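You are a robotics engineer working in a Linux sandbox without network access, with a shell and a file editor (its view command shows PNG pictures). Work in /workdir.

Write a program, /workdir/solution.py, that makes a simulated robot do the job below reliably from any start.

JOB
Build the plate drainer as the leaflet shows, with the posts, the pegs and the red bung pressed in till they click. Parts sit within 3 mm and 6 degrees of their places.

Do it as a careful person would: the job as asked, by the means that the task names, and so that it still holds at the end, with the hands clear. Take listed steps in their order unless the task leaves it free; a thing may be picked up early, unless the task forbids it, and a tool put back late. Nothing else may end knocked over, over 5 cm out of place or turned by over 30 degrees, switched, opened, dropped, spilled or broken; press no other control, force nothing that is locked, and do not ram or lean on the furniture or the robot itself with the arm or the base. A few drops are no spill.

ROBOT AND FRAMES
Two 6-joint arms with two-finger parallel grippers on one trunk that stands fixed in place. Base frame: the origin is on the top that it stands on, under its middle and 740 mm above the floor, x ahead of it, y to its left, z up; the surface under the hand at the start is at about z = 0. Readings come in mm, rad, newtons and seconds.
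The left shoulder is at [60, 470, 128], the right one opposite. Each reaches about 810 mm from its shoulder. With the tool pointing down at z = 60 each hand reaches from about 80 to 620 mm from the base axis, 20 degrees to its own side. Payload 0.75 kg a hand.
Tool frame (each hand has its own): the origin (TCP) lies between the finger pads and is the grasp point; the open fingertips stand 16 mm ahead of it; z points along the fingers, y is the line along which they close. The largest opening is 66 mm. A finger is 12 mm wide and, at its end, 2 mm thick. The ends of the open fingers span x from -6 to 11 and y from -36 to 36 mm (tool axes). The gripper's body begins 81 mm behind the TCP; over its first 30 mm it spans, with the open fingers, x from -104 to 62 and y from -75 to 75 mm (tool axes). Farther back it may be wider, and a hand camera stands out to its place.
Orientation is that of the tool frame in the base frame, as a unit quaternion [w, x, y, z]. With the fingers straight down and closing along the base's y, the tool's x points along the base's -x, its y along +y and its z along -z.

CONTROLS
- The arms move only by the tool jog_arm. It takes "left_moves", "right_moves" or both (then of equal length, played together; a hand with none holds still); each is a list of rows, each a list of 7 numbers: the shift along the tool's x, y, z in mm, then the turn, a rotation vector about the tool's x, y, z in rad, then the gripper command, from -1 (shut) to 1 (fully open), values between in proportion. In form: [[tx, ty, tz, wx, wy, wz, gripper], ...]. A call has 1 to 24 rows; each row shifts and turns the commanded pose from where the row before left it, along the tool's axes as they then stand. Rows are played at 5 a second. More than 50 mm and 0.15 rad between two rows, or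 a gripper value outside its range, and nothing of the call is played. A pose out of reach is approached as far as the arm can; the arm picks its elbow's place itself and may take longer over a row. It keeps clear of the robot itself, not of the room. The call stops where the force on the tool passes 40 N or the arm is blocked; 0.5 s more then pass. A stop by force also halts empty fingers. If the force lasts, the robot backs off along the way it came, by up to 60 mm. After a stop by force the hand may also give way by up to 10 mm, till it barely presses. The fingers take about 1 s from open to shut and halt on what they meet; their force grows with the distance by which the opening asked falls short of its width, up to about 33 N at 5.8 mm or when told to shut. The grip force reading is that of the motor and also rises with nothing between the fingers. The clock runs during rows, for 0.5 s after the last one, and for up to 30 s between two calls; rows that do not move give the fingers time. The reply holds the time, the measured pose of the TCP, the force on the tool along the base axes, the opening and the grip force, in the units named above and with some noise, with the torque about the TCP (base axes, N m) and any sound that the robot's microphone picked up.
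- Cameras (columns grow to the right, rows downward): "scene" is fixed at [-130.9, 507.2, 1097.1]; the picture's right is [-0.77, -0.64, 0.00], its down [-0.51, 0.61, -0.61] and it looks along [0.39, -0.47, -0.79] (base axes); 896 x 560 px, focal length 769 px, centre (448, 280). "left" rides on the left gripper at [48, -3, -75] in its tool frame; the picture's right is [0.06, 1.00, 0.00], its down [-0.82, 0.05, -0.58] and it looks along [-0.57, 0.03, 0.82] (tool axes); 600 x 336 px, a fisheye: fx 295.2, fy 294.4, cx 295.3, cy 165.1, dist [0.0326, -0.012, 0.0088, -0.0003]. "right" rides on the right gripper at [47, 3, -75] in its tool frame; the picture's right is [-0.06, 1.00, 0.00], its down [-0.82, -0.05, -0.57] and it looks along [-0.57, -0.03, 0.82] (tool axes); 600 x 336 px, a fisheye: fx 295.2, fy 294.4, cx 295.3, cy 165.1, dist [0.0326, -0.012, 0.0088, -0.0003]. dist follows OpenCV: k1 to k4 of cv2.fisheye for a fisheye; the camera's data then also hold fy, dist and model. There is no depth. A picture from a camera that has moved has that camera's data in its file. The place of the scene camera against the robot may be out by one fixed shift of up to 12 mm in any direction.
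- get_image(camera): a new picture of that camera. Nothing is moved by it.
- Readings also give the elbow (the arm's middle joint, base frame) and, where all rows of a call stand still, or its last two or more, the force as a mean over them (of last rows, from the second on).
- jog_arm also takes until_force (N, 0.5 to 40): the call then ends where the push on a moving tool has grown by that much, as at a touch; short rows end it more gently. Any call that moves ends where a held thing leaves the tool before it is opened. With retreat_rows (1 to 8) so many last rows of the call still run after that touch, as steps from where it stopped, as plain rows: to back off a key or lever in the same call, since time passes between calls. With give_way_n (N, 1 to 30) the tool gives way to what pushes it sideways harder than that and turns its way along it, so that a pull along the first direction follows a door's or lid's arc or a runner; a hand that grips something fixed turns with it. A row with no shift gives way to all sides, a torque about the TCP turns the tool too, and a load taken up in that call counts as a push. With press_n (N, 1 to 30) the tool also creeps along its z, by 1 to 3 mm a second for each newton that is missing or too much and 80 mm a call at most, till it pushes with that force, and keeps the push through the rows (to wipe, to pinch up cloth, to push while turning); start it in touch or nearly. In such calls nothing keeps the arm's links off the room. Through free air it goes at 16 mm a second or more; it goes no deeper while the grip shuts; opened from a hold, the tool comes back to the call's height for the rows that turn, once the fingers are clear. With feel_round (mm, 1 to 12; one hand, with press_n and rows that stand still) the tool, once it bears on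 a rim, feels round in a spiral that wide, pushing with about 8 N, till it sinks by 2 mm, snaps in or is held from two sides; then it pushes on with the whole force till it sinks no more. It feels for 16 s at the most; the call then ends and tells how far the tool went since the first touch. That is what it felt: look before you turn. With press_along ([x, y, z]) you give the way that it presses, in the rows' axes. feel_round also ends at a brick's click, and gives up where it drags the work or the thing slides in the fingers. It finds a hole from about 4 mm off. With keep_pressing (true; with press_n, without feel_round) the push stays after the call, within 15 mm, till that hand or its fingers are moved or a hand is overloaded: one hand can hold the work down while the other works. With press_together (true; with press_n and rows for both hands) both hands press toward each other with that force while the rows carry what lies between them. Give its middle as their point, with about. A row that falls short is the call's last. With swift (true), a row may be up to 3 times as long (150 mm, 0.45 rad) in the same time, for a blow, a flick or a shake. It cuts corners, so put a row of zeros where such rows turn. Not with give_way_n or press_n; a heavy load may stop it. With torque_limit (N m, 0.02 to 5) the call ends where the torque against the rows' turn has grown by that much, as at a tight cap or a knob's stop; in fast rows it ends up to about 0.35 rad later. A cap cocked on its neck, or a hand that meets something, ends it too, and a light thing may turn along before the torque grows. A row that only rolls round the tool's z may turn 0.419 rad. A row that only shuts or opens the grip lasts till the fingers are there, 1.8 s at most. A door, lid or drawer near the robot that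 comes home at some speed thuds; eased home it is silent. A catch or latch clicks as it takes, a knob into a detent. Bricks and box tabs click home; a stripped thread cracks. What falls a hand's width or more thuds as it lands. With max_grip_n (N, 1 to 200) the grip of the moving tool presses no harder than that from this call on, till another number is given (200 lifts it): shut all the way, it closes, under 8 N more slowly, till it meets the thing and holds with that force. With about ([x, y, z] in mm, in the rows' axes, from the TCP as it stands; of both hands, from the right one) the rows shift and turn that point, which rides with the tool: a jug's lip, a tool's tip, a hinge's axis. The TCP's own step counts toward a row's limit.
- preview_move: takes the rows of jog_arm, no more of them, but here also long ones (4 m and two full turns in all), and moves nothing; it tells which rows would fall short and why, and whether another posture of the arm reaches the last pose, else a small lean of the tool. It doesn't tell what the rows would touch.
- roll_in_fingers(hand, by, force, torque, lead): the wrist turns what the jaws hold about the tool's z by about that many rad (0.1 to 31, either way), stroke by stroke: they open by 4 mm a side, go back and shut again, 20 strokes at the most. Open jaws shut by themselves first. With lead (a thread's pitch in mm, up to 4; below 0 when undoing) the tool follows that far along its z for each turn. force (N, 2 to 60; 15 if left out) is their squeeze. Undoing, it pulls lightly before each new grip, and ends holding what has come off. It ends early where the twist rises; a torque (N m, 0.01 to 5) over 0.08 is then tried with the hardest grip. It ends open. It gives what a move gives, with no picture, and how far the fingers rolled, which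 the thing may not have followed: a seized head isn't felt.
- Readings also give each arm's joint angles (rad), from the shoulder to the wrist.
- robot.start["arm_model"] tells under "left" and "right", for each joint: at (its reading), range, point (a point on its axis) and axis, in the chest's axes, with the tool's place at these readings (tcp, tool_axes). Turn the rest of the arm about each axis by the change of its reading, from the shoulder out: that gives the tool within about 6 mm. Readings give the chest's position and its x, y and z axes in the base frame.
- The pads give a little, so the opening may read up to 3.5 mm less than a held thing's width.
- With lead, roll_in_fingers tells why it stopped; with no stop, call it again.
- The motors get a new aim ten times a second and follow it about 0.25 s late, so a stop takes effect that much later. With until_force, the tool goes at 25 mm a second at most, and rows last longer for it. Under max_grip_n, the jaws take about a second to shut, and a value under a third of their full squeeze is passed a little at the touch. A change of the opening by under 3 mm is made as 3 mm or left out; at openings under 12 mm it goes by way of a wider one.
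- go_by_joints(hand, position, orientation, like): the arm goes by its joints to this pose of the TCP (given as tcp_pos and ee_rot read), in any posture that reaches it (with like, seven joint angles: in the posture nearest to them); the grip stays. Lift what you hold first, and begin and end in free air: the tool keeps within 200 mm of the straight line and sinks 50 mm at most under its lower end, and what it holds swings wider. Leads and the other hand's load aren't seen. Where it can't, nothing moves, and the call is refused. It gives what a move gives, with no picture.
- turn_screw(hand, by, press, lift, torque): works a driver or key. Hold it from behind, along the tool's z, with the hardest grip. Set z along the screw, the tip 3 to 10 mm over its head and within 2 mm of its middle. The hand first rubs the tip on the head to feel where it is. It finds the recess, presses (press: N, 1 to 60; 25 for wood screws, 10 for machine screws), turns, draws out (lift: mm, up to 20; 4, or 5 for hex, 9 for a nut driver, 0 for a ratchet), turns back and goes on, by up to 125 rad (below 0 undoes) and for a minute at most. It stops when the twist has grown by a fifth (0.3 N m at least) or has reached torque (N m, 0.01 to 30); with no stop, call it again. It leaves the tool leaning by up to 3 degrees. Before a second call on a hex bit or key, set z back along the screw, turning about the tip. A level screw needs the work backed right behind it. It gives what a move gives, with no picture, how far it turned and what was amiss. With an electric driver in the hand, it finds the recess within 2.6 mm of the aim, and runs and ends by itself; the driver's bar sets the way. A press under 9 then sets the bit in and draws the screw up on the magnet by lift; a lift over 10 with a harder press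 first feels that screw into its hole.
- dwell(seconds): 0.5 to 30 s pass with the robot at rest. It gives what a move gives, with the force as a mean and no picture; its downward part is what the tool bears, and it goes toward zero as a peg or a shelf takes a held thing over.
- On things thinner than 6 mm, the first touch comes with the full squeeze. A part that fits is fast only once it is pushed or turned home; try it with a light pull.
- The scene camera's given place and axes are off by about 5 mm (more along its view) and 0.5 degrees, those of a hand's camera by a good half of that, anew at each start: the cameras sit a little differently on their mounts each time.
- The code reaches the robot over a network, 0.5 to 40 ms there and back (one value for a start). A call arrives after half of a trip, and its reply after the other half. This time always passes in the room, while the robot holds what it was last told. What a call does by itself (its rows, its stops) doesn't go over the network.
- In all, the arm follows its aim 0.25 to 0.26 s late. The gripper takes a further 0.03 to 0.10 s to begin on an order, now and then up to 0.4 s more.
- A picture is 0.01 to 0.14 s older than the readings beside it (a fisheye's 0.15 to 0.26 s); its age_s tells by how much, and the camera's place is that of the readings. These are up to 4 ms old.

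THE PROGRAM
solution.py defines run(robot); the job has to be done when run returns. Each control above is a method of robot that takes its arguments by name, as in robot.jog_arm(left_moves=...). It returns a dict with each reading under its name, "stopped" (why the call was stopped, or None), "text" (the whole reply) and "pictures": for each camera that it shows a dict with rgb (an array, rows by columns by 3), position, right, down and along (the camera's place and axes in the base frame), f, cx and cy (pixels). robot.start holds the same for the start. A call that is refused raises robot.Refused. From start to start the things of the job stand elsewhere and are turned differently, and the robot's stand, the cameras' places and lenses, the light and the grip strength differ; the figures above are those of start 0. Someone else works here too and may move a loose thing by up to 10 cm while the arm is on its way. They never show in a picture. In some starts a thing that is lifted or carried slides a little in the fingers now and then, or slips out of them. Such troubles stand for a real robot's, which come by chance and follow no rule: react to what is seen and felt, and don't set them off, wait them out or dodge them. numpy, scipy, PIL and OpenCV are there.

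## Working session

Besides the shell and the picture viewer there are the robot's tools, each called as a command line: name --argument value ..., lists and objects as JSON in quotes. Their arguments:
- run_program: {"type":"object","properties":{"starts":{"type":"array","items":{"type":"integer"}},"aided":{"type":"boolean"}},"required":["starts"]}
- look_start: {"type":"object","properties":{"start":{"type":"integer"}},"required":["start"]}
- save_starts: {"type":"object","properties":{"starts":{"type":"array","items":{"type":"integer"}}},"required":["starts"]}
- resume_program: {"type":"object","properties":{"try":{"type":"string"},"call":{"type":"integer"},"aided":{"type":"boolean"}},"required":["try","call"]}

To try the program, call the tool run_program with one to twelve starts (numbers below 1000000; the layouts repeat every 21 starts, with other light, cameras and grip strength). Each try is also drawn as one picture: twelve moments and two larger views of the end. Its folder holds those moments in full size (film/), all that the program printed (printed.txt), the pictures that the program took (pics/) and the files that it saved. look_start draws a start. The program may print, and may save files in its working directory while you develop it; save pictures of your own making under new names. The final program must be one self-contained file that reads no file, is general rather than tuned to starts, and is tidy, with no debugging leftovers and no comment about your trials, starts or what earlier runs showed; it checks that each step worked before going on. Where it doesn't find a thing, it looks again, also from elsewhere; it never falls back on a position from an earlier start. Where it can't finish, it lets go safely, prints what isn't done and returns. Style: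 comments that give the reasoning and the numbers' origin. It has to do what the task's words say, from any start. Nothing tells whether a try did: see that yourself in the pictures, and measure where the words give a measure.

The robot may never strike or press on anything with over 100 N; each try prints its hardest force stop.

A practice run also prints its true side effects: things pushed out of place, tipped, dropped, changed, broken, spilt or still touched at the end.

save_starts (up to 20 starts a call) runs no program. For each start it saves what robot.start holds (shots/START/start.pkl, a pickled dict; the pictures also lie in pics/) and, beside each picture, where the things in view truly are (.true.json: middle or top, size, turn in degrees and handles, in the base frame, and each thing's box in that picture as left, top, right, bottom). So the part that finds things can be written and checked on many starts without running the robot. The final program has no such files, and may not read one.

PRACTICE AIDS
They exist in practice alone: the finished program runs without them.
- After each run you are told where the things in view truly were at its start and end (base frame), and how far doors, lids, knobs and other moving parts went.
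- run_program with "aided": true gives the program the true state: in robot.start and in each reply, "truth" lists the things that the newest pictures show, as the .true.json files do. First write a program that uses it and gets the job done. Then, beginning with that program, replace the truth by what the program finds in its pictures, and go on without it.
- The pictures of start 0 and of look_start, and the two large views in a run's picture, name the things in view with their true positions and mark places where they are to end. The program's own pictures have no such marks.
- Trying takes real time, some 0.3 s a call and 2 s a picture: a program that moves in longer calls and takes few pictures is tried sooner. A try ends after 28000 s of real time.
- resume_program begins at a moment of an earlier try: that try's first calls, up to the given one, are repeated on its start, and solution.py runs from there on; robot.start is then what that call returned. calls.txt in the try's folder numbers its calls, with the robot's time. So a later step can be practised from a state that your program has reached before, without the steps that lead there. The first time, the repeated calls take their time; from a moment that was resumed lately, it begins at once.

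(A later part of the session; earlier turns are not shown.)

```bash
cd /workdir; cat src/35_hand* src/40_parts*
```

```text
# ---------------------------------------------------------------------------------------------
# The gripper, in the tool's frame. A finger's points are given from the plane of its pad.
# ---------------------------------------------------------------------------------------------

OPEN = 66.0
PAD_X, TIP_Z = 3.5, 16.0        # the middle of the fingertips' ends
# Two convex bodies that together cover a finger as its camera sees it: blade and knuckle.
FINGER_BODIES = [
    np.array([(8.5, 0, 16), (-1, 0, 16), (8.8, 2.5, 16), (21, 32, -47), (-28, 7.5, -57), (-22, 45, -57), (15, 8, -57)]),
    np.array([(x, y, z) for y in (6, 26) for x, z in ((29, -52), (26, -46), (18, -46), (24, -62), (10, -70))])]


def finger_outline(gap):
    """The three edges of each fingertip that stand out dark against the room."""
    s, to_camera = Shape(), np.array([0.5, 0, -0.9])
    for side in (1, -1):
        mirror, pad = np.array([1, side, 1]), side * gap / 2 * Y
        for a, b, inward in (((8.8, 3.1, 14.9), (14.9, 18, -16.9), -Z), ((7.8, -0.1, 15.9), (-0.7, -0.1, 15.9), Y),
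                             ((-0.7, -0.1, 15.9), (-20.7, 5.5, -36.9), Y)):
            s.add(*s.between(a * mirror + pad, b * mirror + pad, 1.5), to_camera, -to_camera - inward * mirror, 0, DARK)
    return s


@cache
def hand_balls(gap):
    """Balls (x, y, z, radius) that fill the gripper, for keeping it off things."""
    balls = []
    for z in (14.5, 12, 9, 5, 0, -7, -16, -27, -40, -54):
        back = TIP_Z - z
        inner, outer = 0.1 * max(back - 10, 0), 2.5 + 0.42 * back
        radius, half = (outer - inner) / 2, 4.5 + 0.34 * back
        for x in np.linspace(radius - half, half - radius, max(2, int(half / radius) + 1)):
            balls += [(x + PAD_X - 0.03 * back, side * (gap / 2 + inner + radius), z, radius) for side in (1, -1)]
    balls += [(x, y, -94, 15) for x in (-12, 12) for y in range(-60, 61, 15)]           # the fingers' slide
    balls += [(0, 0, z, 34) for z in (-115, -145, -175, -200)]                           # motor and wrist
    balls += [(50, 0, -80, 15), (34, 0, -95, 15)]                                        # camera
    balls += [(-50, 0, -140, 22), (-82, 0, -116, 28), (-90, 0, -140, 30)]                # bracket
    return np.array(balls)


# ---------------------------------------------------------------------------------------------
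# The kit. Dimensions were measured on close-up pictures. Each part's origin is the middle of
# its foot. The base's x runs from the drain to the caddy, its y toward the pegs.
# ---------------------------------------------------------------------------------------------

FLOOR = 6.0                                                     # the base's inner floor
HOOP_XS = [-96.0 + 26 * i for i in range(6)]
LEG, HOOP_TOP = 45.0, 93.0                                      # half the span; the top bar's axis
PEG_SOCKETS = [(70.0, 48.0), (108.0, 48.0)]
CORNERS = [(-134.0, 84.0), (-134.0, -84.0), (134.0, 84.0), (134.0, -84.0)]
DRAIN = (-128.0, 0.0)
FENCE = (90.0, -32.0)


def base_shape():
    s = Shape()
    s.frame(150, 100, 19.7, Z, 1, BLUISH, step=7)
    s.frame(147.1, 97.1, 19.7, Z, -1, BRIGHT, step=7)
    s.frame(150, 100, 0, -Z, 1, BLUISH, step=9)
    s.solid_walls(150, 100, 3, 20)
    s.solid_box((-150, -100, 0), (150, 100, FLOOR))
    s.frame(32.8, 39.8, 21.7, Z, 1, BRIGHT, FENCE)
    s.frame(30.1, 37.1, 21.7, Z, -1, BRIGHT, FENCE)
    s.solid_walls(33, 40, 3, 22, FENCE)
    for x in HOOP_XS[:5]:
        for side in (1, -1):
            s.line((x + 13 + side * 1.15, -55, 11), (x + 13 + side * 1.15, 55, 11), Z, side * X, BRIGHT, 12)
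    # Sockets: place, height, outer radius, bore's radius. Each bore has a chamfer 1.1 mm deep.
    sockets = ([(x, y, 32, 7.4, 2.8) for x in HOOP_XS for y in (LEG, -LEG)] + [(*DRAIN, 16, 11.5, 7.1)]
               + [(*p, 26, 8.4, 4.1) for p in PEG_SOCKETS] + [(*p, 28, 10.5, 6.0) for p in CORNERS])
    for x, y, top, outer, bore in sockets:
        s.ring((x, y, top), outer, (0, 1), (1, 0), BRIGHT)
        s.ring((x, y, top - 1.1), bore, (-1, 1), (-1, 0), BRIGHT, 12)
        s.outline((x, y, FLOOR + 1), (x, y, top - 2), outer, ANY, 6)
        s.solid_bar((x, y, 0), (x, y, top - 1.6), outer)
    return s


def stand_shape():
    """The wooden stand that the hoops and the divider come in; its origin is under the hoops."""
    s = Shape()
    s.box(106.2, 56.2, 0, 32, ANY, (-14.7, 0), 7)
    for side in (1, -1):
        s.box(2.6, 26.9, 32, 52, ANY, (-105 + side * 5.3, 0))
    return s


def block_shape():
    """The wooden block that the posts and the pegs come in."""
    s = Shape()
    s.box(65, 38, 0, 23, ANY)
    return s


def hoop_shape():
    s, bend = Shape(), np.linspace(0, np.pi / 2, 5)
    half = np.vstack([(0, LEG + 0.2, 0), (0, LEG - 17.8, HOOP_TOP - 18) + 18 * np.c_[0 * bend, np.cos(bend), np.sin(bend)]])
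    wire = np.vstack([half, half[::-1] * (1, -1, 1)])
    for a, b in zip(wire, wire[1:]):
        s.outline(a, b, 2.3, ANY)
        s.solid_bar(a, b, 2.5)
    for side in (1, -1):
        s.ring((0, side * (LEG + 0.2), 0), 2.1, (0, -1), (1, 0), ANY, 8)
    return s


def divider_shape():
    s, half = Shape(), np.array([(0, 25.3, 0), (0, 25.3, 82.5), (0, 13.1, 97.9)])
    rim = np.vstack([half, half[::-1] * (1, -1, 1), half[:1]])
    for a, b in zip(rim, rim[1:]):
        for side in (1, -1):
            s.line(a + side * 1.9 * X, b + side * 1.9 * X, side * X, np.cross(b - a, X), YELLOWISH, 3)
    for y, z in ((25.3, 82.5), (21.2, 87.6), (17.2, 92.8), (13.1, 97.9)):
        s.solid_box((-1.9, -y, 0), (1.9, y, z))
    return s


def caddy_shape():
    s = Shape()
    s.frame(28.8, 35.8, 84.7, Z, 1, GREENISH, step=3)
    s.frame(26.2, 33.2, 84.7, Z, -1, BRIGHT, step=3)
    s.frame(28.8, 35.8, 0, -Z, 1, GREENISH, step=4)
    s.upright_edges(28.8, 35.8, 1, 84, GREENISH)
    s.solid_walls(28.8, 35.8, 2.6, 84.7)
    s.solid_box((-28.8, -35.8, 0), (28.8, 35.8, 3))
    return s


def post_shape():
    s = Shape()
    s.drum(5.9, 0, 18, ANY, (1, 0), 3)          # spigot
    s.drum(7.95, 18, 88, ANY)
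    s.drum(3.9, 88, 110, ANY, (0, 1), 3)        # pin
    return s


def peg_shape():
    s = Shape()
    s.drum(4, 0, 18, TEALISH, (1, 0), 3)        # spigot
    s.drum(6.05, 18, 112, TEALISH, (1, 0))
    s.drum(8.4, 112, 122.5, TEALISH, (1, 1), 3)
    s.ring(126 * Z, 5, (0, 1), (1, 1), TEALISH, 12)
    s.solid_bar(122 * Z, 126 * Z, 5)
    return s


def bung_shape():
    s = Shape()
    s.drum(6.9, 0, 6.8, REDDISH, (1, 0), 2)     # plug
    s.drum(11, 6.8, 10, REDDISH, (1, 1), 1.5)   # flange
    s.drum(6.5, 10, 24, REDDISH, (0, 1), 3)     # knob
    return s


def rail_shape(half, cue):
    s, neck = Shape(), half - 7.8
    for side in (1, -1):
        eye = side * half * X
        for z, way in ((9.7, 1), (0, -1)):
            s.line((-neck, side * 6.15, z), (neck, side * 6.15, z), way * Z, side * Y, cue)
            s.ring(eye + z * Z, 9.85, (0, way), (1, 0), cue, 24, lambda out: out[:, 0] * side > -0.7)
        s.ring(eye + 9.7 * Z, 5.85, (0, 1), (-1, 1), cue)
        s.ring(eye + 8.3 * Z, 4.3, (-1, 1), (-1, 0), cue)
        s.outline(eye + Z, eye + 9 * Z, 9.85, cue, 3)
        s.solid_bar(eye, eye + 9.7 * Z, 9.85)
    s.solid_box((-neck, -6.15, 0), (neck, 6.15, 9.7))
    return s


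def leaflet_shape():
    """A board 433 by 300 mm that leans back by 27 degrees; its origin is under its lower edge."""
    s, up = Shape(), np.array([138.0, 0, 267])
    face = np.cross(up, Y)
    for a, b, out in ((-216 * Y, 216 * Y, -up), (up - 216 * Y, up + 216 * Y, up), (216 * Y, up + 216 * Y, Y),
                      (-216 * Y, up - 216 * Y, -Y)):
        s.line(a, b, face, unit(out) - 5 * unit(face), BRIGHT, 9)
    for share in np.linspace(0, 1, 15)[1:]:
        s.solid_box((up[0] * share - 5, -216, 0), (200, 216, up[2] * share))
    return s


def room_shape():
    """The table's far right corner, and the walls that stand 10 mm beyond its edges."""
    s = Shape()
    s.line((-560, 0, 0), (-10, 0, 0), Z, -5 * Z - Y, YELLOWISH, 9)
    s.line((0, 10, 0), (0, 900, 0), Z, -5 * Z + X, YELLOWISH, 9)
    s.solid_box((10, -2000, 0), (2000, 2000, 2000))
    s.solid_box((-2000, -2000, 0), (2000, -10, 2000))
    return s


def trunk_shape():
    """The camera's mast and the feet of both arms, in the base frame."""
    s = Shape()
    s.solid_bar(0 * Z, 75 * Z, 58)
    s.solid_bar(0 * Z, 900 * Z, 32)
    for side in (1, -1):
        foot = np.array([60, side * 470, 0])
        s.solid_bar(foot, foot + 20 * Z, 112)
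        s.solid_bar(foot, foot + 85 * Z, 75)
    return s


class Grasp:
    """A way to hold a part: `point` lies between the pads, `depth` mm from their ends."""

    def __init__(self, point, depth, width, yaw=0.0, pitch=0.0, roll=0.0, cost=0.0, spare=12.0):
        self.tool = pose(point, pointing(yaw, pitch, roll)) @ shift(-PAD_X, 0, depth - TIP_Z)
        self.width, self.cost = width, cost + (abs(pitch) + abs(roll)) / 30
        # Room for an error of some millimetres, but the fingers stay slim between neighbours.
        self.opening = min(width + spare, OPEN)


# Paints: the lowest and highest tints (see Photo.tints) against the table's wood, with a margin
# for shade and glare.
GREY = (0.2, -0.15, -1.2), (0.7, 0.1, 0.8)
BLACK = (0.16, -0.15, -3.0), (0.7, 0.1, -0.25)
WHITE = (0.15, -0.15, 0.1), (0.7, 0.1, 3.0)
BLUE = (0.62, -0.25, -3.0), (3.0, 0.1, 3.0)
TEAL = (0.5, 0.12, -3.0), (3.0, 0.55, 3.0)
GREEN = (-0.1, 0.28, -3.0), (0.65, 3.0, 3.0)
YELLOW = (-3.0, 0.15, -3.0), (-0.3, 3.0, 3.0)
RED = (-3.0, -3.0, -3.0), (0.2, -0.22, 3.0)


class Kind:
    """A sort of thing.

    turns: how many ways round it looks the same. tips: the points that must meet its seat.
    grasps: holds good enough to fit it. offers: more holds, good only for bringing it nearer.
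    presses: where the shut fingers bear on it, if it has to click. berth: extra room to give it.
    play: how far along its x and y it may miss its seat and still go in.
    """

    def __init__(self, name, shape, paint=None, turns=1, tips=((0, 0, 0),), grasps=(), offers=(), presses=(),
                 berth=0.0, play=(1.2, 1.2)):
        self.name, self.shape, self.paint, self.tips = name, shape, paint, np.array(tips, float)
        self.berth, self.play = berth, play
        self.turns = [spin(Z, 2 * np.pi * i / turns) for i in range(turns)]
        self.grasps, self.offers, self.presses = list(grasps), list(offers), list(presses)
        # A thing stands by itself if its foot is at least a third as wide as it is high.
        size = np.ptp(shape.bounds, axis=0)
        self.stands = 3 * size[:2].min() > size[2]
        # Points that show the paint: a little inside the edges, and low enough to have table behind.
        points = shape.samples[shape.samples[:, 2] < 130, :3]
        self.painted = 0.95 * points + 0.05 * shape.middle


def tip_down(height, pitch, width):
    """A hold on an upright axis with the fingertips' lowest corner at a given height."""
    return Grasp((height + 4.75 * np.sin(pitch * DEG)) * Z, 0, width, pitch=pitch, spare=10)


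def rail_kind(name, half, cue, paint):
    grasps = [Grasp((x * half, 0, 5), 3.2 - abs(pitch) / 16, 12.3, pitch=pitch, cost=abs(x) * 4)
              for x in (0, -0.25, 0.25, -0.5, 0.5) for pitch in (0, 12, 24, 36, -15, -30)]
    # Leaning sideways, the fingers pinch it across its corners: for a rail by a wall or far off.
    offers = [Grasp((x * half, 0, 5.2), 1.5 - abs(pitch) / 12, 13.5, 0, pitch, roll, abs(x) * 2, 6)
              for x in (0, -0.6, 0.6) for pitch in (0, 20, -20) for roll in (14, -14, 26, -26)]
    return Kind(name, rail_shape(half, cue), paint, 2, [(half, 0, 0), (-half, 0, 0)], grasps, offers)


BASE = Kind("base", base_shape(), GREY)
STAND = Kind("stand", stand_shape())
BLOCK = Kind("block", block_shape())
LEAFLET = Kind("leaflet", leaflet_shape(), WHITE, berth=6)
ROOM = Kind("room", room_shape(), berth=6)
TRUNK = Kind("trunk", trunk_shape(), berth=6)
BUNG = Kind("bung", bung_shape(), RED, 24, grasps=[tip_down(12, pitch, 13) for pitch in (0, 12, 24)],
            offers=[tip_down(12, pitch, 13) for pitch in (36, 48)],
            presses=[tip_down(10.5, pitch, 13) for pitch in (0, 12, 24)])
PEG = Kind("peg", peg_shape(), TEAL, 24,
           grasps=[Grasp(z * Z, 12, 12, pitch=pitch) for z, pitch in ((80, 0), (76, 12), (66, 22), (90, 42))]
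           + [Grasp(117 * Z, 7, 16.8, pitch=pitch, cost=1.5) for pitch in (0, 15, 30)],
           presses=[tip_down(126, pitch, 0) for pitch in (0, 10)])
POST = Kind("post", post_shape(), None, 24,
            grasps=[Grasp(z * Z, 12, 16, pitch=pitch) for z, pitch in ((70, 0), (70, 12), (70, 24), (70, 36), (52, 44))],
            presses=[tip_down(88.5, pitch, 7.8) for pitch in (0, 12, 24, 36)])
# A round wire may be taken from the side as well, which lengthens the arm's reach and shows a leg.
HOOP = Kind("hoop", hoop_shape(), WHITE, 2, [(0, LEG, 0), (0, -LEG, 0)],
            [Grasp((0, y, HOOP_TOP), 9, 5, 90, pitch, side * roll) for y, pitch in ((-18, -4), (-10, -12))
             for roll in (15, 27, 38, 48, 56) for side in (1, -1)],
            [Grasp((0, side * LEG, 58), 10, 5, 90, -side * pitch) for pitch in (55, 70, 85) for side in (1, -1)])
# With the hand leaning by some 20 degrees, its camera sights along the divider's edge into the groove.
DIVIDER = Kind("divider", divider_shape(), YELLOW, 2, [(0, 25, 0), (0, -25, 0)],
               [Grasp((0, -6, 90), 4, 3.8, 90, pitch, cost=abs(pitch - 20) / 12) for pitch in (-12, 0, 10, 20, 30)],
               [Grasp((0, side * 14, 48), 6, 3.8, 90, -side * pitch) for pitch in (55, 70, 85) for side in (1, -1)]
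               + [Grasp(48 * Z, 10, 50.6, 0, pitch) for pitch in (60, 75)], play=(0.5, 1.0))
CADDY = Kind("caddy", caddy_shape(), GREEN, 2, [(29, 36, 0), (-29, -36, 0), (29, -36, 0), (-29, 36, 0)],
             [Grasp((0, -12, 72), 8, 58, 90, pitch) for pitch in (0, -12, 15, -25, 30)]
             + [Grasp((side * 27.5, -16, 77), 8, 2.6, 90, pitch, cost=0.8) for side in (1, -1) for pitch in (0, -12, 15, 30)]
             + [Grasp((-8, side * 34.5, 77), 8, 2.6, 0, pitch, cost=0.9) for side in (1, -1) for pitch in (0, -12, 15, 30)])
LONG_RAIL = rail_kind("long rail", 134, BLUISH, BLUE)
SHORT_RAIL = rail_kind("short rail", 84, DARK, BLACK)

# How the parts come, nearest to the base first.
PACKED = {STAND: [(HOOP, shift(75 - 30 * i, 0, 4)) for i in range(6)] + [(DIVIDER, shift(-105, 0, 32))],
          BLOCK: [(PEG, shift(x, 20, 5)) for x in (0, 45)]
                 + [(POST, shift(x, y, 5)) for x, y in ((-45, 20), (-45, -20), (0, -20), (45, -20))]}
```

```bash
cd /workdir; cat src/55_arm* src/60_chart*
```

```text
# ---------------------------------------------------------------------------------------------
# An arm: its kinematics, the errors of these, and moves that allow for the joints' friction.
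# ---------------------------------------------------------------------------------------------

class Trouble(Exception):
    """A step did not work out; the caller may try it another way."""


class Chain:
    """The arm as robot.start describes it: six revolute joints."""

    JOINTS = [0, 1, 3, 4, 5, 6]     # the third entry of the readings is no joint

    def __init__(self, start, side):
        model, chest = start["arm_model"][side], pose(start["chest position"])
        self.home, self.limits = np.array(model["at"])[self.JOINTS], np.array(model["range"])[self.JOINTS]
        self.axes = unit(np.array(model["axis"])[self.JOINTS])
        self.points = moved(chest, np.array(model["point"])[self.JOINTS])
        self.tool = chest @ pose(model["tcp"], Rotation.from_matrix(np.transpose(model["tool_axes"])).as_matrix())
        self.twists = np.zeros((6, 4, 4))
        self.twists[:, :3, :3], self.twists[:, :3, 3] = cross(np.eye(3), self.axes[:, None]), cross(self.points, self.axes)
        self.squares = self.twists @ self.twists

    def forward(self, angles):
        """The tool's pose, and each joint's axis and a point on it, by Rodrigues' formula."""
        turn = (angles - self.home)[:, None, None]
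        links = IDENTITY + np.sin(turn) * self.twists + (1 - np.cos(turn)) * self.squares
        for i in range(1, 6):
            links[i] = links[i - 1] @ links[i]
        turned = links[:, :3, :3]
        return links[5] @ self.tool, dots(turned, self.axes[:, None]), dots(turned, self.points[:, None]) + links[:, :3, 3]

    def slopes(self, angles):
        """The tool's pose and its Jacobian."""
        tool, axes, points = self.forward(angles)
        return tool, jacobian(tool, axes, points)


def jacobian(tool, axes, points):
    """How each joint shifts and turns the tool, in base axes."""
    return np.concatenate([cross(axes, tool[:3, 3] - points), axes], 1).T


def pose_error(goal, now):
    return np.concatenate([goal[:3, 3] - now[:3, 3], cv2.Rodrigues(goal[:3, :3] @ now[:3, :3].T)[0].ravel()])


def blend(a, b, share):
    error = pose_error(b, a) * share
    return pose(a[:3, 3] + error[:3], rotation(error[3:]) @ a[:3, :3])


class HandPhoto(Photo):
    def __init__(self, picture, arm):
        super().__init__(picture)
        self.arm, self.angles = arm, arm.angles.copy()

    @property
    def camera(self):
        return self.arm.true_pose(self.angles) @ self.arm.mount


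class Arm:
    # What the readings don't know, as standard deviations: where the arm's foot stands, the
    # joints' zeros, the gripper's seat on the wrist, and the sag of shoulder, elbow and wrist.
    ERRORS = np.r_[[5] * 3, [0.6 * DEG] * 3, np.array([3, 3, 3, 4, 4, 4]) * DEG, [0.7] * 3, [0.4 * DEG] * 3,
                   [0.5 * DEG] * 3]
    # How far a joint's command must lead it before it moves (rad), from small reversing steps.
    SLACK = np.array([1.8, 11.5, 5.5, 1.6, 2.5, 1.8]) * 1e-3
    # With a straighter elbow, friction alone reads as 40 N and stops the move.
    STRAIGHTEST = 0.5
    # Torque (N mm) for each rad that a joint lags, from pressing on the table.
    STIFFNESS = np.array([260, 260, 260, 40, 40, 40]) * 1e3
    # Rows of balls along the upper arm's outer half and along the forearm, as shares of their ends.
    LINKS = np.vstack([np.linspace((0.5, 0.5, 0, 0), (0, 1, 0, 0), 4), np.linspace((0, 0, 1, 0), (0, 0, 0, 1), 8)])

    def __init__(self, robot, side):
        self.robot, self.side, self.chain = robot, side, Chain(robot.start, side)
        self.errors = np.zeros(len(self.ERRORS))
        self.opening, self.clicked, self.grasp, self.last_photo, self.wood = OPEN, False, None, None, None
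        self.read(robot.start)
        self.command, self.way = self.angles.copy(), np.zeros(6)
        self.given_mount = self.mount = inverse(self.chain.tool) @ camera_pose(robot.start["pictures"][side])

    def refined(self, angles, measured, rounding):
        """Joint angles that square rounded ones with the tool's measured pose."""
        tool, slopes = self.chain.slopes(angles)
        weighed = slopes.T / np.array([0.12] * 3 + [1e-3] * 3) ** 2
        return angles + np.linalg.solve(weighed @ slopes + np.eye(6) / rounding ** 2, weighed @ pose_error(measured, tool))

    def read(self, reply):
        w, x, y, z = reply[self.side + "_ee_rot"]
        measured = pose(reply[self.side + "_tcp_pos"], Rotation.from_quat([x, y, z, w]).as_matrix())
        self.angles = self.refined(np.array(reply[self.side + "_joint angles"])[Chain.JOINTS], measured, 6e-4)
        self.gap = reply[self.side + "_finger_gap"]
        self.push = reply.get(self.side + "_mean force", reply[self.side + "_contact_force"])[2]

    def true_frames(self, angles, errors):
        """As Chain.forward, with the errors allowed for."""
        tool, axes, points = self.chain.forward(angles)
        # Sag grows with how far the hand stands out from a joint, here in units of 400 mm.
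        out = tool[:3, 3] - 100 * tool[:3, 2] - points
        levers = (out[:, 0] * axes[:, 1] - out[:, 1] * axes[:, 0]) / 400
        bent = angles + errors[6:12]
        bent[[1, 2, 4]] += errors[18:] * levers[[1, 2, 4]]
        tool, axes, points = self.chain.forward(bent)
        foot = nudge(errors[:6])
        foot[:3, 3] += self.chain.points[0] - foot[:3, :3] @ self.chain.points[0]
        return foot @ tool @ nudge(errors[12:18]), axes @ foot[:3, :3].T, moved(foot, points)

    def true_pose(self, angles):
        return self.true_frames(angles, self.errors)[0]

    def error_slopes(self, angles):
        """How each error nudges the tool, in the tool's frame."""
        back, steps = inverse(self.true_pose(angles)), self.errors + 1e-4 * np.eye(len(self.errors))
        return np.transpose([pose_error(back @ self.true_frames(angles, errors)[0], IDENTITY) for errors in steps]) / 1e-4

    @property
    def place(self):
        return self.true_pose(self.angles)

    def balls(self, angles, in_hand):
        """Balls that fill the arm's links, followed by those given in the tool's frame."""
        tool, axes, points = self.true_frames(angles, self.errors)
        shoulder, elbow, wrist = points[[1, 2, 4]]
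        # The upper arm is an L, 300 mm up and 60 mm ahead, with the elbow's motor in its corner.
        corner = shoulder + rotation(-axes[1] * np.arctan(60 / 300)) @ (elbow - shoulder) * 0.98
        links = self.LINKS @ [[*shoulder, 30], [*corner, 50], [*elbow, 46], [*wrist, 32]]
        return np.concatenate([links, moved_balls(tool, in_hand)])

    def posture(self, goal):
        """Joint angles for a tool pose, elbow up and wrist unflipped, by the nominal geometry."""
        shoulder, elbow, wrist = self.chain.points[[1, 2, 4]]
        upper, fore = np.linalg.norm(elbow - shoulder), np.linalg.norm(wrist - elbow)
        out = goal[:3, 3] - goal[:3, 2] * np.linalg.norm(self.chain.tool[:3, 3] - wrist) - shoulder
        far = np.linalg.norm(out)
        if not 150 < far < upper + fore - 2:
            return None

        def arm_angles(v):
            d = np.linalg.norm(v)
            rise = np.arcsin(v[2] / d) + np.arccos((upper ** 2 + d ** 2 - fore ** 2) / (2 * upper * d))
            bend = np.arccos((d ** 2 - upper ** 2 - fore ** 2) / (2 * upper * fore))
            return np.array([np.arctan2(v[1], v[0]) * self.chain.axes[0, 2], -rise, bend])

        angles = self.chain.home.copy()
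        angles[:3] += arm_angles(out) - arm_angles(wrist - shoulder)
        angles[3:5] = 0, self.chain.home[4]
        _, axes, points = self.chain.forward(angles)
        forearm = unit(points[4] - points[2])
        under = np.cross(axes[4], forearm)
        level = self.chain.home[4] - np.arccos(unit(wrist - elbow) @ self.chain.tool[:3, 2])
        angles[3] = np.arctan2(np.cross(under, goal[:3, 2]) @ axes[3], under @ goal[:3, 2])
        angles[4] = level + np.arccos(np.clip(forearm @ goal[:3, 2], -1, 1))
        tool, axes, _ = self.chain.forward(angles)
        angles[5] = wrap(angles[5] + np.arctan2(np.cross(tool[:3, 0], goal[:3, 0]) @ axes[5], tool[:3, 0] @ goal[:3, 0]))
        return angles

    def solve(self, goal, seed=None):
        """Joint readings at which the tool truly stands at a pose, or None if it is out of reach."""
        angles = self.posture(goal) if seed is None else seed.copy()
        if angles is None:
            return None
        for _ in range(12):
            frames = self.true_frames(angles, self.errors)
            error = pose_error(goal, frames[0])
            if abs(error[:3]).max() < 0.1 and abs(error[3:]).max() < 5e-4:
                return angles
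            step = np.linalg.solve(jacobian(*frames) + 1e-9 * np.eye(6), error)
            angles += step / max(1, abs(step).max() / 0.4)
        return None

    def ease(self, angles):
        """How far (rad) a posture is from the joints' ends, a straight elbow and a straight wrist."""
        if angles is None:
            return -1.0
        ends = np.minimum(angles - self.chain.limits[:, 0], self.chain.limits[:, 1] - angles).min()
        return min(ends - 0.1, angles[2] - self.STRAIGHTEST, angles[4] - 0.25)

    def play(self, commands, **options):
        """Send joint commands as rows of jog_arm, one row each."""
        grip = float(np.clip(2 * self.opening / OPEN - 1, -1, 1))
        for first in range(0, len(commands), 24):
            rows, here = [], self.chain.forward(self.command)[0]
            for command in commands[first:first + 24]:
                there = self.chain.forward(command)[0]
                rows.append([*six_of(inverse(here) @ there).tolist(), grip])
                here, self.command = there, command.copy()
            reply = self.robot.jog_arm(**{self.side + "_moves": rows}, **options)
            self.read(reply)
            self.clicked |= "snap" in reply["text"]
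            if reply["stopped"]:
                self.command, self.way = self.angles.copy(), np.zeros(6)
                raise Trouble(f"the {self.side} arm {reply['stopped']}")

    def rows_between(self, first, last, speed):
        """Even steps of the joints that jog_arm accepts: 50 mm and 0.15 rad a row, five a second."""
        count = 1
        while True:
            steps = np.linspace(first, last, count + 1)
            poses = [self.chain.forward(step)[0] for step in steps]
            moves = np.array([pose_error(b, a) for a, b in zip(poses, poses[1:])])
            excess = max(np.linalg.norm(moves[:, :3], axis=1).max() / min(48, speed / 5 + 15),
                         np.linalg.norm(moves[:, 3:], axis=1).max() / 0.145, abs(steps[1] - first).max() / 0.2)
            if excess <= 1:
                return list(steps[1:])
            count = max(count + 1, int(count * excess))

    def lag(self, angles, way):
        """How far the commands lead the joints, which came to a posture going up (1) or down (-1)."""
        tool, _, points = self.chain.forward(angles)
        # The shoulder's friction and sag grow with how far out it holds the hand.
        lever = np.hypot(*(tool[:2, 3] - 100 * tool[:2, 2] - points[1, :2])) / 400
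        lag = way * self.SLACK
        lag[1] = (lag[1] - 0.018) * lever + 0.012
        return lag

    def follow(self, path, speed=200.0):
        """Run through joint postures. Each command leads by the slack in the way its joint goes."""
        before, commands = self.angles.copy(), []
        here, command, way = self.angles.copy(), self.command.copy(), np.zeros(6)
        for posture in path:
            going = abs(posture - here) > 6e-4
            way[going], here[going] = np.sign(posture - here)[going], posture[going]
            goal = np.where(going, posture + self.lag(posture, way), command)
            rows = self.rows_between(command, goal, speed)
            # The motors lag by a good row, so a long run rests for one lest it cut the next corner.
            commands += rows + [goal] * (len(rows) > 1)
            command = goal
        self.play(commands + [command] * (len(rows) == 1))
        # Rows are only steps, so the true command is unknown: infer it from where the joints rest.
        slid = (way != 0) & (abs(self.angles - before) > 1.5e-3)
        self.way[slid] = way[slid]
        in_band = np.clip(self.command, *(self.angles + self.lag(self.angles, np.full(6, w)) for w in (-1, 1)))
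        inferred = np.where(slid, self.angles + self.lag(self.angles, self.way), in_band)
        # Stick and slip scatter the joints by about 4 mrad, and that much is not to be learnt from.
        self.command = inferred + np.clip(0.4 * (self.command - inferred), -0.003, 0.003)

    def line(self, goals, speed=200.0, start=None):
        """The postures along straight lines through tool poses, a row's time apart."""
        angles = self.angles if start is None else start
        here, path = self.true_pose(angles), []
        for goal in goals:
            error = pose_error(goal, here)
            count = int(np.ceil(max(np.linalg.norm(error[:3]) / (speed / 5), np.linalg.norm(error[3:]) / 0.12, 0.1)))
            for i in range(count):
                angles = self.solve(blend(here, goal, (i + 1) / count), angles)
                if self.ease(angles) < -0.09:
                    raise Trouble(f"a way is out of the {self.side} arm's reach")
                path.append(angles)
            here = goal
        return path

    def go(self, *goals, speed=200.0):
        self.follow(self.line(goals, speed), speed)

    def creep(self, goal, points):
        """A small step to a pose that puts the given points of the tool's frame first, tilt last."""
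        place, slopes = self.place, self.chain.slopes(self.angles + self.errors[6:12])[1]
        weights, levers = np.array([3.0, 3.0, 1.2]), moved(place, points) - place[:3, 3]
        rows = [weights[:, None] * (slopes[:3] + np.cross(slopes[3:].T, lever).T) for lever in levers]
        rows = np.vstack(rows + [80 * slopes[3:]])
        wanted = np.r_[(weights * (moved(goal, points) - moved(place, points))).ravel(), 80 * pose_error(goal, place)[3:]]
        damping = np.full(6, 20.0)
        step = np.linalg.solve(rows.T @ rows + np.diag(damping ** 2), rows.T @ wanted)
        # The shoulder jumps by some 8 mrad when it turns back, so it is not asked for less.
        if step[1] * self.way[1] < 0 and abs(step[1]) < 0.008:
            damping[1] = 1e5
            step = np.linalg.solve(rows.T @ rows + np.diag(damping ** 2), rows.T @ wanted)
        self.follow([self.angles + step], 50)

    def bear_down(self, reference, more):
        """Push down harder by so many newtons, with the tool kept over a reference pose.

        Merely aiming deeper would swing the tool forward, since the wrist follows its command
        while shoulder and elbow lag. So each joint is led by the torque that it has to add.
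        """
        slopes, astray = self.chain.slopes(self.angles)[1], pose_error(reference, self.place) * (1, 1, 0, 1, 1, 1)
        command = self.command + 0.5 * np.linalg.solve(slopes, astray) - more * slopes[2] / self.STIFFNESS
        self.play(self.rows_between(self.command, command, 40) + [command] * 2)

    def open_to(self, opening, **options):
        self.opening = opening
        self.play([self.command] * 2, **options)

    def photograph(self):
        picture = self.robot.get_image(camera=self.side)["pictures"][self.side]
        # A resting arm creeps toward its command, so the picture's own pose is the newest reading.
        self.angles = self.refined(self.angles, camera_pose(picture) @ inverse(self.given_mount), 3e-3)
        photo = HandPhoto(picture, self)
        for body in FINGER_BODIES:
            for side in (1, -1):
                photo.cover(moved(inverse(self.mount), (body + self.gap / 2 * Y) * (1, side, 1)), 3)
        if self.wood is None:
            # An arm's first picture is mostly table, and nearly all the rest is bluer than that.
            tints = photo.tints[photo.clear > 0]
            blueness = np.percentile(tints[:, 0], 25)
            self.wood = blueness, np.median(tints[abs(tints[:, 0] - blueness) < 0.05, 1])
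        self.last_photo = photo
        return photo

    def imagine(self, angles):
        """A stand-in for the picture that another posture would give: same lens, same fingers."""
        photo = copy.copy(self.last_photo)
        photo.angles = angles
        return photo

    def find_fingers(self):
        """The camera sits some millimetres off its given place: measure that on the fingertips."""
        photo = Photo(self.robot.start["pictures"][self.side])
        fit = photo.search(finger_outline(self.gap), inverse(self.mount), spread(2.5, 0.4), tries=1500)
        if fit.support > 0.6:
            self.mount = inverse(fit.place)


def camera_pose(picture):
    axes = np.transpose([picture["right"], picture["down"], picture["along"]])
    return pose(picture["position"], Rotation.from_matrix(axes).as_matrix())


# ---------------------------------------------------------------------------------------------
# The chart: one Kalman filter for the errors of both arms and the places of all things.
# ---------------------------------------------------------------------------------------------

def flat(mm, degrees):
    """The covariance of a pose that stays on the table."""
    return spread((mm, mm, 0), (0, 0, degrees))


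class Thing:
    """Its seat is its pose in the frame of what holds it: a hand, another thing or the table."""

    def __init__(self, kind, seat, holder=None):
        self.kind, self.seat, self.holder, self.lost = kind, seat, holder, False

    @property
    def place(self):
        return self.seat if self.holder is None else self.holder.place @ self.seat

    @property
    def root(self):
        return self.holder.root if isinstance(self.holder, Thing) else self


class Chart:
    # What the model of an arm leaves unexplained in one picture, taken at the wrist.
    ARM_NOISE = carry(shift(z=-100)) @ spread(0.3, 0.08) @ carry(shift(z=-100)).T

    def __init__(self, arms):
        self.slots, self.covariance = {}, np.zeros((0, 0))
        for arm in arms:
            self.enter(arm, np.diag(arm.ERRORS ** 2))

    def enter(self, key, covariance):
        """Start, or start again, the estimate for an arm or a thing."""
        if key not in self.slots:
            self.slots[key] = np.arange(len(covariance)) + len(self.covariance)
            self.covariance = np.pad(self.covariance, (0, len(covariance)))
        self.covariance[self.slots[key], :] = self.covariance[:, self.slots[key]] = 0
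        self.loosen(key, covariance)

    def loosen(self, key, covariance):
        self.covariance[np.ix_(self.slots[key], self.slots[key])] += covariance

    def expect(self, photo, thing):
        """A thing's pose in the camera's frame, its slopes by the state, and the arms' own noise."""
        view = inverse(photo.camera) @ thing.place
        slopes, noise = np.zeros((6, len(self.covariance))), np.zeros((6, 6))
        link, within = thing, np.eye(4)
        while isinstance(link, Thing):
            slopes[:, self.slots[link]] = carry(inverse(within))
            link, within = link.holder, link.seat @ within
        # A hand's camera sees what that hand holds whatever the arm's errors are.
        if link is not photo.arm:
            hands = [(photo.arm, photo.angles, -carry(inverse(photo.arm.mount @ view)))]
            hands += [(link, link.angles, carry(inverse(within)))] if link else []
            for arm, angles, lever in hands:
                slopes[:, self.slots[arm]] = lever @ arm.error_slopes(angles)
                noise += lever @ self.ARM_NOISE @ lever.T
        return view, slopes, noise + spread(0.02, 0.01)

    def guess(self, photo, thing):
        """Where a thing should show in a picture, and the covariance of that."""
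        view, slopes, noise = self.expect(photo, thing)
        return view, slopes @ self.covariance @ slopes.T + noise

    def apply(self, step):
        for key, slot in self.slots.items():
            if isinstance(key, Thing):
                key.seat = key.seat @ nudge(step[slot])
            else:
                key.errors = key.errors + step[slot]

    @staticmethod
    def bias(shape, place):
        """The error of a fit that no number of edge points averages out.

        Blur and shade make a thing seem some 0.4 mm larger or smaller all round, and so nearer
        or farther, or make one side seem so, which reads as a lean toward the camera.
        """
        sight = inverse(place)[:3, 3] - shape.middle
        share, along = 0.4 / shape.radius, np.outer(unit(sight), unit(sight))
        bias, lever = spread(0.1, 0.03), carry(shift(*shape.middle))
        bias[:3, :3] += share ** 2 * np.outer(sight, sight)
        bias[3:, 3:] += (1.5 * share) ** 2 * (np.eye(3) - along)
        return lever @ bias @ lever.T

    def absorb(self, photo, thing, fit):
        """Update the chart by a fit. Returns False, changing nothing, if the two can't be squared."""
        error = np.linalg.inv(fit.information + np.linalg.inv(spread(300, 200))) + self.bias(thing.kind.shape, fit.place)
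        before = {key: dict(vars(key)) for key in self.slots}
        step = np.zeros(len(self.covariance))
        for _ in range(3):
            view, slopes, noise = self.expect(photo, thing)
            news = six_of(inverse(view) @ fit.place) + slopes @ step
            trust = np.linalg.inv(slopes @ self.covariance @ slopes.T + noise + error)
            gain = self.covariance @ slopes.T @ trust
            change = gain @ news - step
            self.apply(change)
            step += change
            if abs(slopes @ change)[:3].max() < 1.5:
                break
        if news @ trust @ news > 60:
            for key, values in before.items():
                vars(key).update(values)
            return False
        self.covariance = self.covariance - np.einsum("ik,kj", gain, slopes @ self.covariance)
        self.covariance = (self.covariance + self.covariance.T) / 2
        return True
```

```bash
cd /workdir; cat src/70_space* src/75_bench* src/77_survey*
```

```text
# ---------------------------------------------------------------------------------------------
# Planning: postures and ways that keep an arm clear of everything known.
# ---------------------------------------------------------------------------------------------

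FAR, NEAR = 16.0, 2.5       # clearances: for quick moves (the tool sags by up to 10 mm), for slow ones
STANDOFF = 60.0             # the hand comes straight at a part, and leaves it, over this distance


def strain(angles):
    """How unhandy a posture is: a stretched arm and a straight or twisted wrist place badly."""
    return (2 * max(0.9 - angles[2], 0) + 2 * max(0.8 - angles[4], 0) + 0.4 * abs(angles[3])
            + max(abs(angles[5]) - 2.3, 0) + 2 * max(angles[2] - 2.4, 0))


def effort(a, b):
    return float(np.linalg.norm((a - b) * (1, 1, 1, 0.4, 0.5, 0.3)))


def load(opening, part=None, seat=None):
    """Balls, in the tool's frame, for the hand and what it holds."""
    balls = hand_balls(round(opening))
    return balls if part is None else np.vstack([balls, moved_balls(part.seat if seat is None else seat, part.kind.shape.balls)])


class Space:
    """A snapshot of what one arm has to keep clear of."""

    def __init__(self, arm, things, other_arm):
        self.arm, self.other_arm = arm, other_arm
        self.solids = [(thing.kind, inverse(thing.place)) for thing in things]
        bounds = np.array([thing.kind.shape.bounds for thing in things])
        self.middles = np.array([moved(thing.place, b.mean(0)) for thing, b in zip(things, bounds)])
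        self.halves = np.array([abs(thing.place[:3, :3]) @ (b[1] - b[0]) / 2 for thing, b in zip(things, bounds)])

    @staticmethod
    def between(a, b):
        return (cdist(a[:, :3], b[:, :3]) - a[:, 3:] - b[:, 3]).min()

    def gap(self, balls, least):
        """The distance from some balls to the nearest thing, or `least` if that is less."""
        outside = np.maximum(abs(balls[:, None, :3] - self.middles) - self.halves, 0)
        rough = (np.sqrt(dots(outside, outside)) - balls[:, 3:]).min(0)
        for (kind, back), distance in zip(self.solids, rough):
            if distance < least + kind.berth:
                least = kind.shape.gap(moved_balls(back, balls), least + kind.berth) - kind.berth
        return least

    def clearance(self, angles, in_hand, enough=60.0):
        balls = self.arm.balls(angles, in_hand)
        links, hand = balls[:-len(in_hand)], balls[-len(in_hand):]
        # Links are drawn generously, so the hand may come right up to those of its own arm.
        own = self.between(links[:-3], hand) + 20
        # Fingertips may graze the table when they take something off it.
        table = (balls[:, 2] - balls[:, 3]).min() + NEAR + 1
        return self.gap(balls, min(enough, own, table, self.between(balls, self.other_arm) - 6))

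    def stretch(self, first, last, in_hand, seed=None):
        """The postures at both ends of a straight move, and its clearance; None if it won't do."""
        count, path, least = int(np.linalg.norm(last[:3, 3] - first[:3, 3]) / 15) + 2, [seed], FAR
        for share in np.linspace(0, 1, count):
            path.append(self.arm.solve(blend(first, last, share), path[-1]))
            if self.arm.ease(path[-1]) < 0:
                return None
            least = min(least, self.clearance(path[-1], in_hand, least))
            if least < NEAR:
                return None
        return path[1], path[-1], least

    def passable(self, a, b, in_hand, want):
        """Whether the joints may run straight from a to b; tight ends must widen out on the way."""
        def room(angles):
            # Small things on the table aren't charted, so the hand stays over them between its ends.
            hand = moved_balls(self.arm.true_pose(angles), in_hand)
            return min(self.clearance(angles, in_hand), (hand[:, 2] - hand[:, 3]).min() - 25)

        ends = [room(angles) - 1.5 for angles in (a, b)]
        probes = np.array([self.arm.balls(angles, in_hand)[:, :3] for angles in np.linspace(a, b, 5)])
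        length = 4 * np.linalg.norm(np.diff(probes, axis=0), axis=2).max() + 1e-6
        gone = 0.0
        while gone < length:
            need = min(want - 1.5, ends[0] + 0.1 * gone, ends[1] + 0.1 * (length - gone))
            spare = room(a + (b - a) * gone / length) - need
            if spare < 0:
                return False
            gone += max(spare, 8)
        return True

    def route(self, goal, in_hand, want):
        """The cheapest way to a posture over a few higher or drawn-in ones, or None."""
        start, arm = self.arm.angles, self.arm
        if self.passable(start, goal, in_hand, want):
            return [goal]
        anchors = [start, goal, (start + goal) / 2]
        vias = [arm.solve(shift(z=rise) @ arm.true_pose(q), q) for q in anchors for rise in (50, 110, 170)]
        vias += [q - np.array([0, lean, 0, 0, 0, 0]) for q in anchors for lean in (0.15, 0.35)]
        random = np.random.default_rng(0)
        for _ in range(3):
            nodes = [start, goal] + [q for q in vias if arm.ease(q) > 0 and self.clearance(q, in_hand, want) >= want]
            queue, reached = [(0.0, 0.0, [0])], set()
            while queue:
                _, cost, path = heapq.heappop(queue)
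                leg = [nodes[i] for i in path[-2:]]
                if path[-1] in reached or (len(leg) == 2 and not self.passable(*leg, in_hand, want)):
                    continue
                if path[-1] == 1:
                    return [nodes[i] for i in path[1:]]
                reached.add(path[-1])
                for i in set(range(len(nodes))) - reached:
                    further = cost + effort(nodes[path[-1]], nodes[i]) + 0.05
                    heapq.heappush(queue, (further + effort(nodes[i], goal), further, path + [i]))
            vias += [start + (goal - start) * random.uniform(-0.2, 1.2, 6) + random.normal((0, -0.2, 0, 0, 0, 0), 0.25)
                     for _ in range(20)]
        return None

    def visits(self, frame, kind, grasp, seat, rise, count=5):
        """Ways to have a hand at a part that stands at `frame`: (cost, turn), the best first.

        The open hand must be able to come and go along its fingers, and the shut one to carry the
        part, which has the pose `seat` in the hand, straight up or down over `rise`.
        """
        postures = [(self.arm.posture(frame @ turn @ inverse(seat)), turn) for turn in kind.turns]
        postures = sorted((p for p in postures if self.arm.ease(p[0]) > -0.25), key=lambda p: strain(p[0]))
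        found, shut = [], load(grasp.width)
        for rough, turn in postures:
            tool = frame @ turn @ inverse(seat)
            coming = self.stretch(tool, tool @ shift(z=-STANDOFF), load(grasp.opening), rough)
            lifting = coming and self.stretch(tool, shift(z=rise) @ tool, shut, coming[0])
            if lifting:
                found.append((strain(coming[0]) + 4 / min(coming[2], lifting[2]), turn))
                if len(found) == count:
                    break
        return sorted(found, key=lambda visit: visit[0])


# ---------------------------------------------------------------------------------------------
# The bench: both arms, the things found so far, and looking at them.
# ---------------------------------------------------------------------------------------------

class Bench:
    # The line of sight, in the camera's frame, through the middle of the band above the fingers.
    SIGHT = unit((0, -0.3, 1))

    def __init__(self, robot):
        self.left, self.right = self.arms = Arm(robot, "left"), Arm(robot, "right")
        self.chart, self.things = Chart(self.arms), [Thing(TRUNK, np.eye(4))]

    def add(self, kind, seat, doubt, holder=None):
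        thing = Thing(kind, seat, holder)
        self.things.append(thing)
        self.chart.enter(thing, doubt)
        return thing

    @property
    def known(self):
        return [thing for thing in self.things if not thing.root.lost]

    def all(self, kind):
        return [thing for thing in self.things if thing.kind is kind]

    def contents(self, holder):
        return [thing for thing in self.things if thing.holder is holder]

    def other(self, arm):
        return self.right if arm is self.left else self.left

    def load(self, arm):
        return load(max(arm.gap, arm.opening), *self.contents(arm))

    def space(self, arm, *skip, other_angles=None, other_gap=None):
        other = self.other(arm)
        # A holder that is lost can't be far, so its last place is still kept clear of.
        things = [thing for thing in self.things if thing not in skip and thing.holder is not arm
                  and (not thing.root.lost or self.contents(thing.root))]
        angles = other.angles if other_angles is None else other_angles
        return Space(arm, things, other.balls(angles, load(other_gap or other.gap)))

    def travel(self, arm, goal):
        """Go to a posture, round whatever is in the way."""
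        for want, speed in ((FAR, 200), (FAR / 2, 60)) if arm.ease(goal) > -0.09 else ():
            route = self.space(arm).route(goal, self.load(arm), want)
            if route:
                return arm.follow(route, speed)
        raise Trouble(f"the {arm.side} arm finds no free way")

    def parking(self, arm):
        """A posture high on an arm's own side, out of the other's way."""
        side = 1 if arm is self.left else -1
        return arm.solve(pose((290, side * 370, 270), pointing(-side * 25)))

    def park(self, arm):
        if effort(arm.angles, self.parking(arm)) > 0.1:
            self.travel(arm, self.parking(arm))

    def viewpoints(self, arm, target, distance, pitches=(-10, 10, 28, 45), rolls=(0,), berth=0.0):
        """Postures from which a point is in plain view, the nearest first."""
        space, in_hand, options = self.space(arm), self.load(arm), []
        for yaw, pitch, roll in product(range(-180, 180, 20), pitches, rolls):
            axes = pointing(yaw, pitch, roll)
            tool = pose(target - axes @ moved(arm.mount, self.SIGHT * distance), axes)
            rough = arm.posture(tool)
            if arm.ease(rough) > 0:
                options.append((effort(arm.angles, rough) + strain(rough) + abs(pitch - 10) / 100, tool, rough))
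        for _, tool, rough in sorted(options, key=lambda option: option[0]):
            angles = arm.solve(tool, rough)
            if arm.ease(angles) > 0 and space.clearance(angles, in_hand, FAR + 4) > FAR + 3:
                if space.between(arm.balls(angles, in_hand), space.other_arm) > berth:
                    yield angles

    def whole(self, thing):
        """A thing's shape and the things that this stands for: packed parts count with their holder."""
        shape, members = thing.kind.shape, self.contents(thing) if thing.kind in PACKED else []
        for member in members:
            shape = shape.plus(member.kind.shape, member.seat)
        return shape, [thing] + members

    def in_front(self, photo, members):
        """Everything else that may hide edges in a picture, the other arm included."""
        back, other, body = inverse(photo.camera), self.other(photo.arm), Shape()
        balls = other.balls(other.angles, load(other.gap))
        body.bars = np.c_[balls[:, :3] - balls[:, 3:] * Z, balls[:, :3] + balls[:, 3:] * Z, balls[:, 3] + 1]
        return [(body, back)] + [(thing.kind.shape, back @ thing.place) for thing in self.known if thing not in members]

    def measure(self, photo, thing):
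        shape, members = self.whole(thing)
        return photo.search(shape, *self.chart.guess(photo, thing), self.in_front(photo, members))

    def see(self, photo, thing, least=0.5):
        """Correct the chart by a thing's edges. Returns whether it showed; None if it is out of view."""
        fit = self.measure(photo, thing)
        return None if fit.count < 20 else bool(fit.support >= least) and self.chart.absorb(photo, thing, fit)


# ---------------------------------------------------------------------------------------------
# The survey: finding the things, the walls and the arms' errors.
# ---------------------------------------------------------------------------------------------

class Surveyor(Bench):
    # High over the table and between the shoulders, where nothing that stands on it can be met:
    # the tool's position, then its yaw and pitch. Together they show all that the arms can reach.
    OVERVIEWS = {"right": [((200, -240, 290), (10, -22)), ((270, -240, 310), (5, -3)), ((330, -250, 340), (0, 13)),
                           ((290, -330, 320), (-75, 5)), ((250, -130, 300), (70, 0))],
                 "left": [((200, 160, 270), (-10, -20)), ((260, 150, 290), (-5, -2)), ((320, 150, 320), (0, 14)),
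                          ((290, 260, 310), (60, 8)), ((260, 100, 300), (-75, 5))]}
    NOWHERE = shift(x=-1000)        # where things are charted till they are found

    def overview(self, swing=0.0):
        photos = []
        for arm in self.right, self.left:
            self.park(self.other(arm))
            for position, (yaw, pitch) in self.OVERVIEWS[arm.side]:
                with suppress(Trouble):
                    self.travel(arm, arm.solve(pose(position, pointing(yaw + swing, pitch))))
                    photos.append(arm.photograph())
        return photos

    def close_up(self, arm, point, distance, unlike=(), rolls=(0,)):
        """A picture of a point from a posture unlike some earlier pictures', or None."""
        self.park(self.other(arm))
        fresh = (angles for angles in self.viewpoints(arm, point, distance, rolls=rolls)
                 if all(photo.arm is not arm or np.linalg.norm((angles - photo.angles) * (1, 1, 1, 1, 1, 0.5)) > 0.75
                        for photo in unlike))
        for angles in islice(fresh, 3):
            with suppress(Trouble):
                self.travel(arm, angles)
                return arm.photograph()
        return None

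    def arm_by(self, point):
        """The arm whose shoulder is nearer."""
        return self.left if point[1] > 0 else self.right

    def sightings(self, thing, photos):
        """Where the paints of a thing, or of what it holds, suggest that it stands: (photo, pose)."""
        shape, members = self.whole(thing)
        bodies, (low, high) = {}, shape.bounds + [[-12], [12]]
        for member in members:
            if member.kind.paint:
                points = moved(inverse(thing.place) @ member.place, member.kind.painted)
                bodies[member.kind.paint] = np.vstack([bodies.get(member.kind.paint, points[:0]), points])
        corners = np.array([(low[0], low[1], 0), (high[0], low[1], 0), (high[0], high[1], 0), (low[0], high[1], 0)])
        halo = np.vstack([Shape.between(a, b, sum(high[:2] - low[:2]) / 14)[0] for a, b in zip(corners, np.roll(corners, 1, 0))])
        swing = 0.25 if thing.kind is LEAFLET else np.pi       # a leaflet faces its reader
        found = [(score, photo, place) for photo in photos
                 for score, place in photo.scan(inverse(photo.camera), bodies, halo, photo.arm.wood, swing)]
        found = sorted((f for f in found if f[0] > 0.1 and self.vacant(thing, f[2])), key=lambda f: -f[0])
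        return [f[1:] for f in found[:6]]

    def vacant(self, thing, place):
        """Whether a thing could stand at a place, going by the others known."""
        middle = np.array([[*moved(place, thing.kind.shape.middle)[:2], 3, 0]])
        return all(other.kind.shape.gap(moved_balls(inverse(other.place), middle), 9) > 8
                   for other in self.known if other.root is not thing)

    def find(self, thing, photos):
        """Look for a thing anywhere on the table in some pictures, and chart it."""
        def put(place, mm, degrees):
            thing.seat = on_table(*place[:2, 3], heading(place))
            self.chart.enter(thing, flat(mm, degrees))

        candidates, last = [], thing.seat
        for photo, place in self.sightings(thing, photos):
            # Paint alone doesn't tell which way round these stand.
            for turn in {BASE: (0, 180), BLOCK: (0, 180), CADDY: (0, 30, 60, 90, 120, 150)}.get(thing.kind, (0,)):
                put(place @ spin(Z, turn * DEG), 8, 10 if thing.kind is CADDY else 5)
                fit = self.measure(photo, thing)
                if fit.support > 0.5 and fit.count >= 20:
                    candidates.append((fit, photo))
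            if any(fit.support > 0.7 and fit.count >= 60 for fit, _ in candidates):
                break
        for fit, photo in sorted(candidates, key=lambda candidate: -candidate[0].merit):
            put(photo.camera @ fit.place, 100, 30)
            if self.chart.absorb(photo, thing, fit):
                for other in photos:
                    if other is not photo:
                        self.see(other, thing)
                thing.lost = False
                return True
        thing.seat = last
        return False

    def find_room(self, photos):
        """The table ends where its wood gives way to the paler walls along a whole line."""
        xs, ys = np.arange(180, 1000, 3.0), np.arange(400, -900, -3.0)
        grid, blueness = np.dstack(np.meshgrid(xs, ys, 0, indexing="ij")), np.full((len(xs), len(ys)), np.nan)
        for photo in photos:
            seen = moved(inverse(photo.camera), grid)
            pixels = photo.project(seen).astype(np.float32)
            tint = cv2.remap(photo.tints[..., 0], pixels, None, cv2.INTER_LINEAR) - photo.arm.wood[0]
            # A spot that looks like wood from anywhere is wood; from elsewhere it may be hidden.
            blueness = np.fmin(blueness, np.where(photo.shows(pixels) & (np.linalg.norm(seen, axis=2) < 750), tint, np.nan))

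        def edge(lines, places):
            level = np.array([np.nanpercentile(line, 12) if np.isfinite(line).sum() > 40 else np.nan
                              for line in np.clip(lines, -0.03, 0.2)])
            steps = [level[i + 2:i + 12].min() - level[i - 8:i - 1].max() for i in range(8, len(level) - 12)]
            return places[8 + np.nanargmax(steps)]

        beyond_arm = ys < self.right.chain.points[0, 1]
        right = edge(blueness.T[beyond_arm], ys[beyond_arm])
        room = self.add(ROOM, on_table(edge(blueness[:, ys > right], xs), right, 0), flat(5, 1.5))
        for photo in photos:
            self.see(photo, room, 0.3)

    def expect(self, kind):
        """Chart a thing that has yet to be found, with what comes packed in it."""
        thing = self.add(kind, self.NOWHERE, flat(100, 30))
        thing.lost = True
        for part, seat in PACKED.get(kind, ()):
            self.add(part, seat, spread(0.2, 0.3), thing)
        return thing

    def hunt(self, thing):
        """Look for a thing that is lost: round its last place, if it had one, then everywhere."""
        thing.lost, photos, last = True, [], thing.place[:3, 3]
        spots = [np.array([x, y, 0.0]) for x in (140, 340, 540) for y in range(300, -600, -200)]
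        if last[0] > 0:
            spots = [last] * 3 + sorted(spots, key=lambda spot: np.linalg.norm(spot - last))
        for spot in spots:
            photo = self.close_up(self.arm_by(spot), spot, 330, [p for p in photos if spot is last])
            photos += [photo] * (photo is not None)
            if photo and self.find(thing, [photo]) and self.confirm(thing, [photo]):
                return
            thing.lost = True
        raise Trouble(f"the {thing.kind.name} can't be found")

    def confirm(self, thing, unlike=()):
        """Check from close by that a thing is where the chart has it, and what it seemed."""
        photos, middle = list(unlike), moved(thing.place, self.whole(thing)[0].middle)
        for distance in (240, 300):
            photo = self.close_up(self.arm_by(middle), middle, distance, photos)
            if photo and self.see(photo, thing, 0.55):
                return True
            photos += [photo] * (photo is not None)
        return False

    def calibrate(self, base):
        """Pictures of the base from varied postures pin down the errors of each arm."""
        for arm, further in (self.left, 40), (self.right, 0):
            photos = []
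            for x, distance in (0, 290), (-40, 260), (40, 300), (0, 240):
                point = moved(base.place, (x if arm is self.right else -60, 0, 16))
                photo = self.close_up(arm, point, distance + further, photos, rolls=(-22, 0, 22))
                if photo and self.see(photo, base):
                    photos.append(photo)

    def survey(self):
        for arm in self.arms:
            arm.find_fingers()
        base = self.expect(BASE)
        for swing in (0, 20, -20):
            photos = self.overview(swing)
            if self.find(base, photos):
                break
        else:
            raise Trouble("the base can't be found")
        self.find_room(photos)
        for kind in (LEAFLET, LEAFLET, STAND, BLOCK, CADDY, BUNG, LONG_RAIL, LONG_RAIL, SHORT_RAIL, SHORT_RAIL):
            self.find(self.expect(kind), photos)
        self.calibrate(base)
        for thing in self.things:
            if thing.holder is None and thing.kind not in (TRUNK, ROOM, LEAFLET, BASE) and (thing.lost or not self.confirm(thing)):
                with suppress(Trouble):
                    self.hunt(thing)
        return base
```

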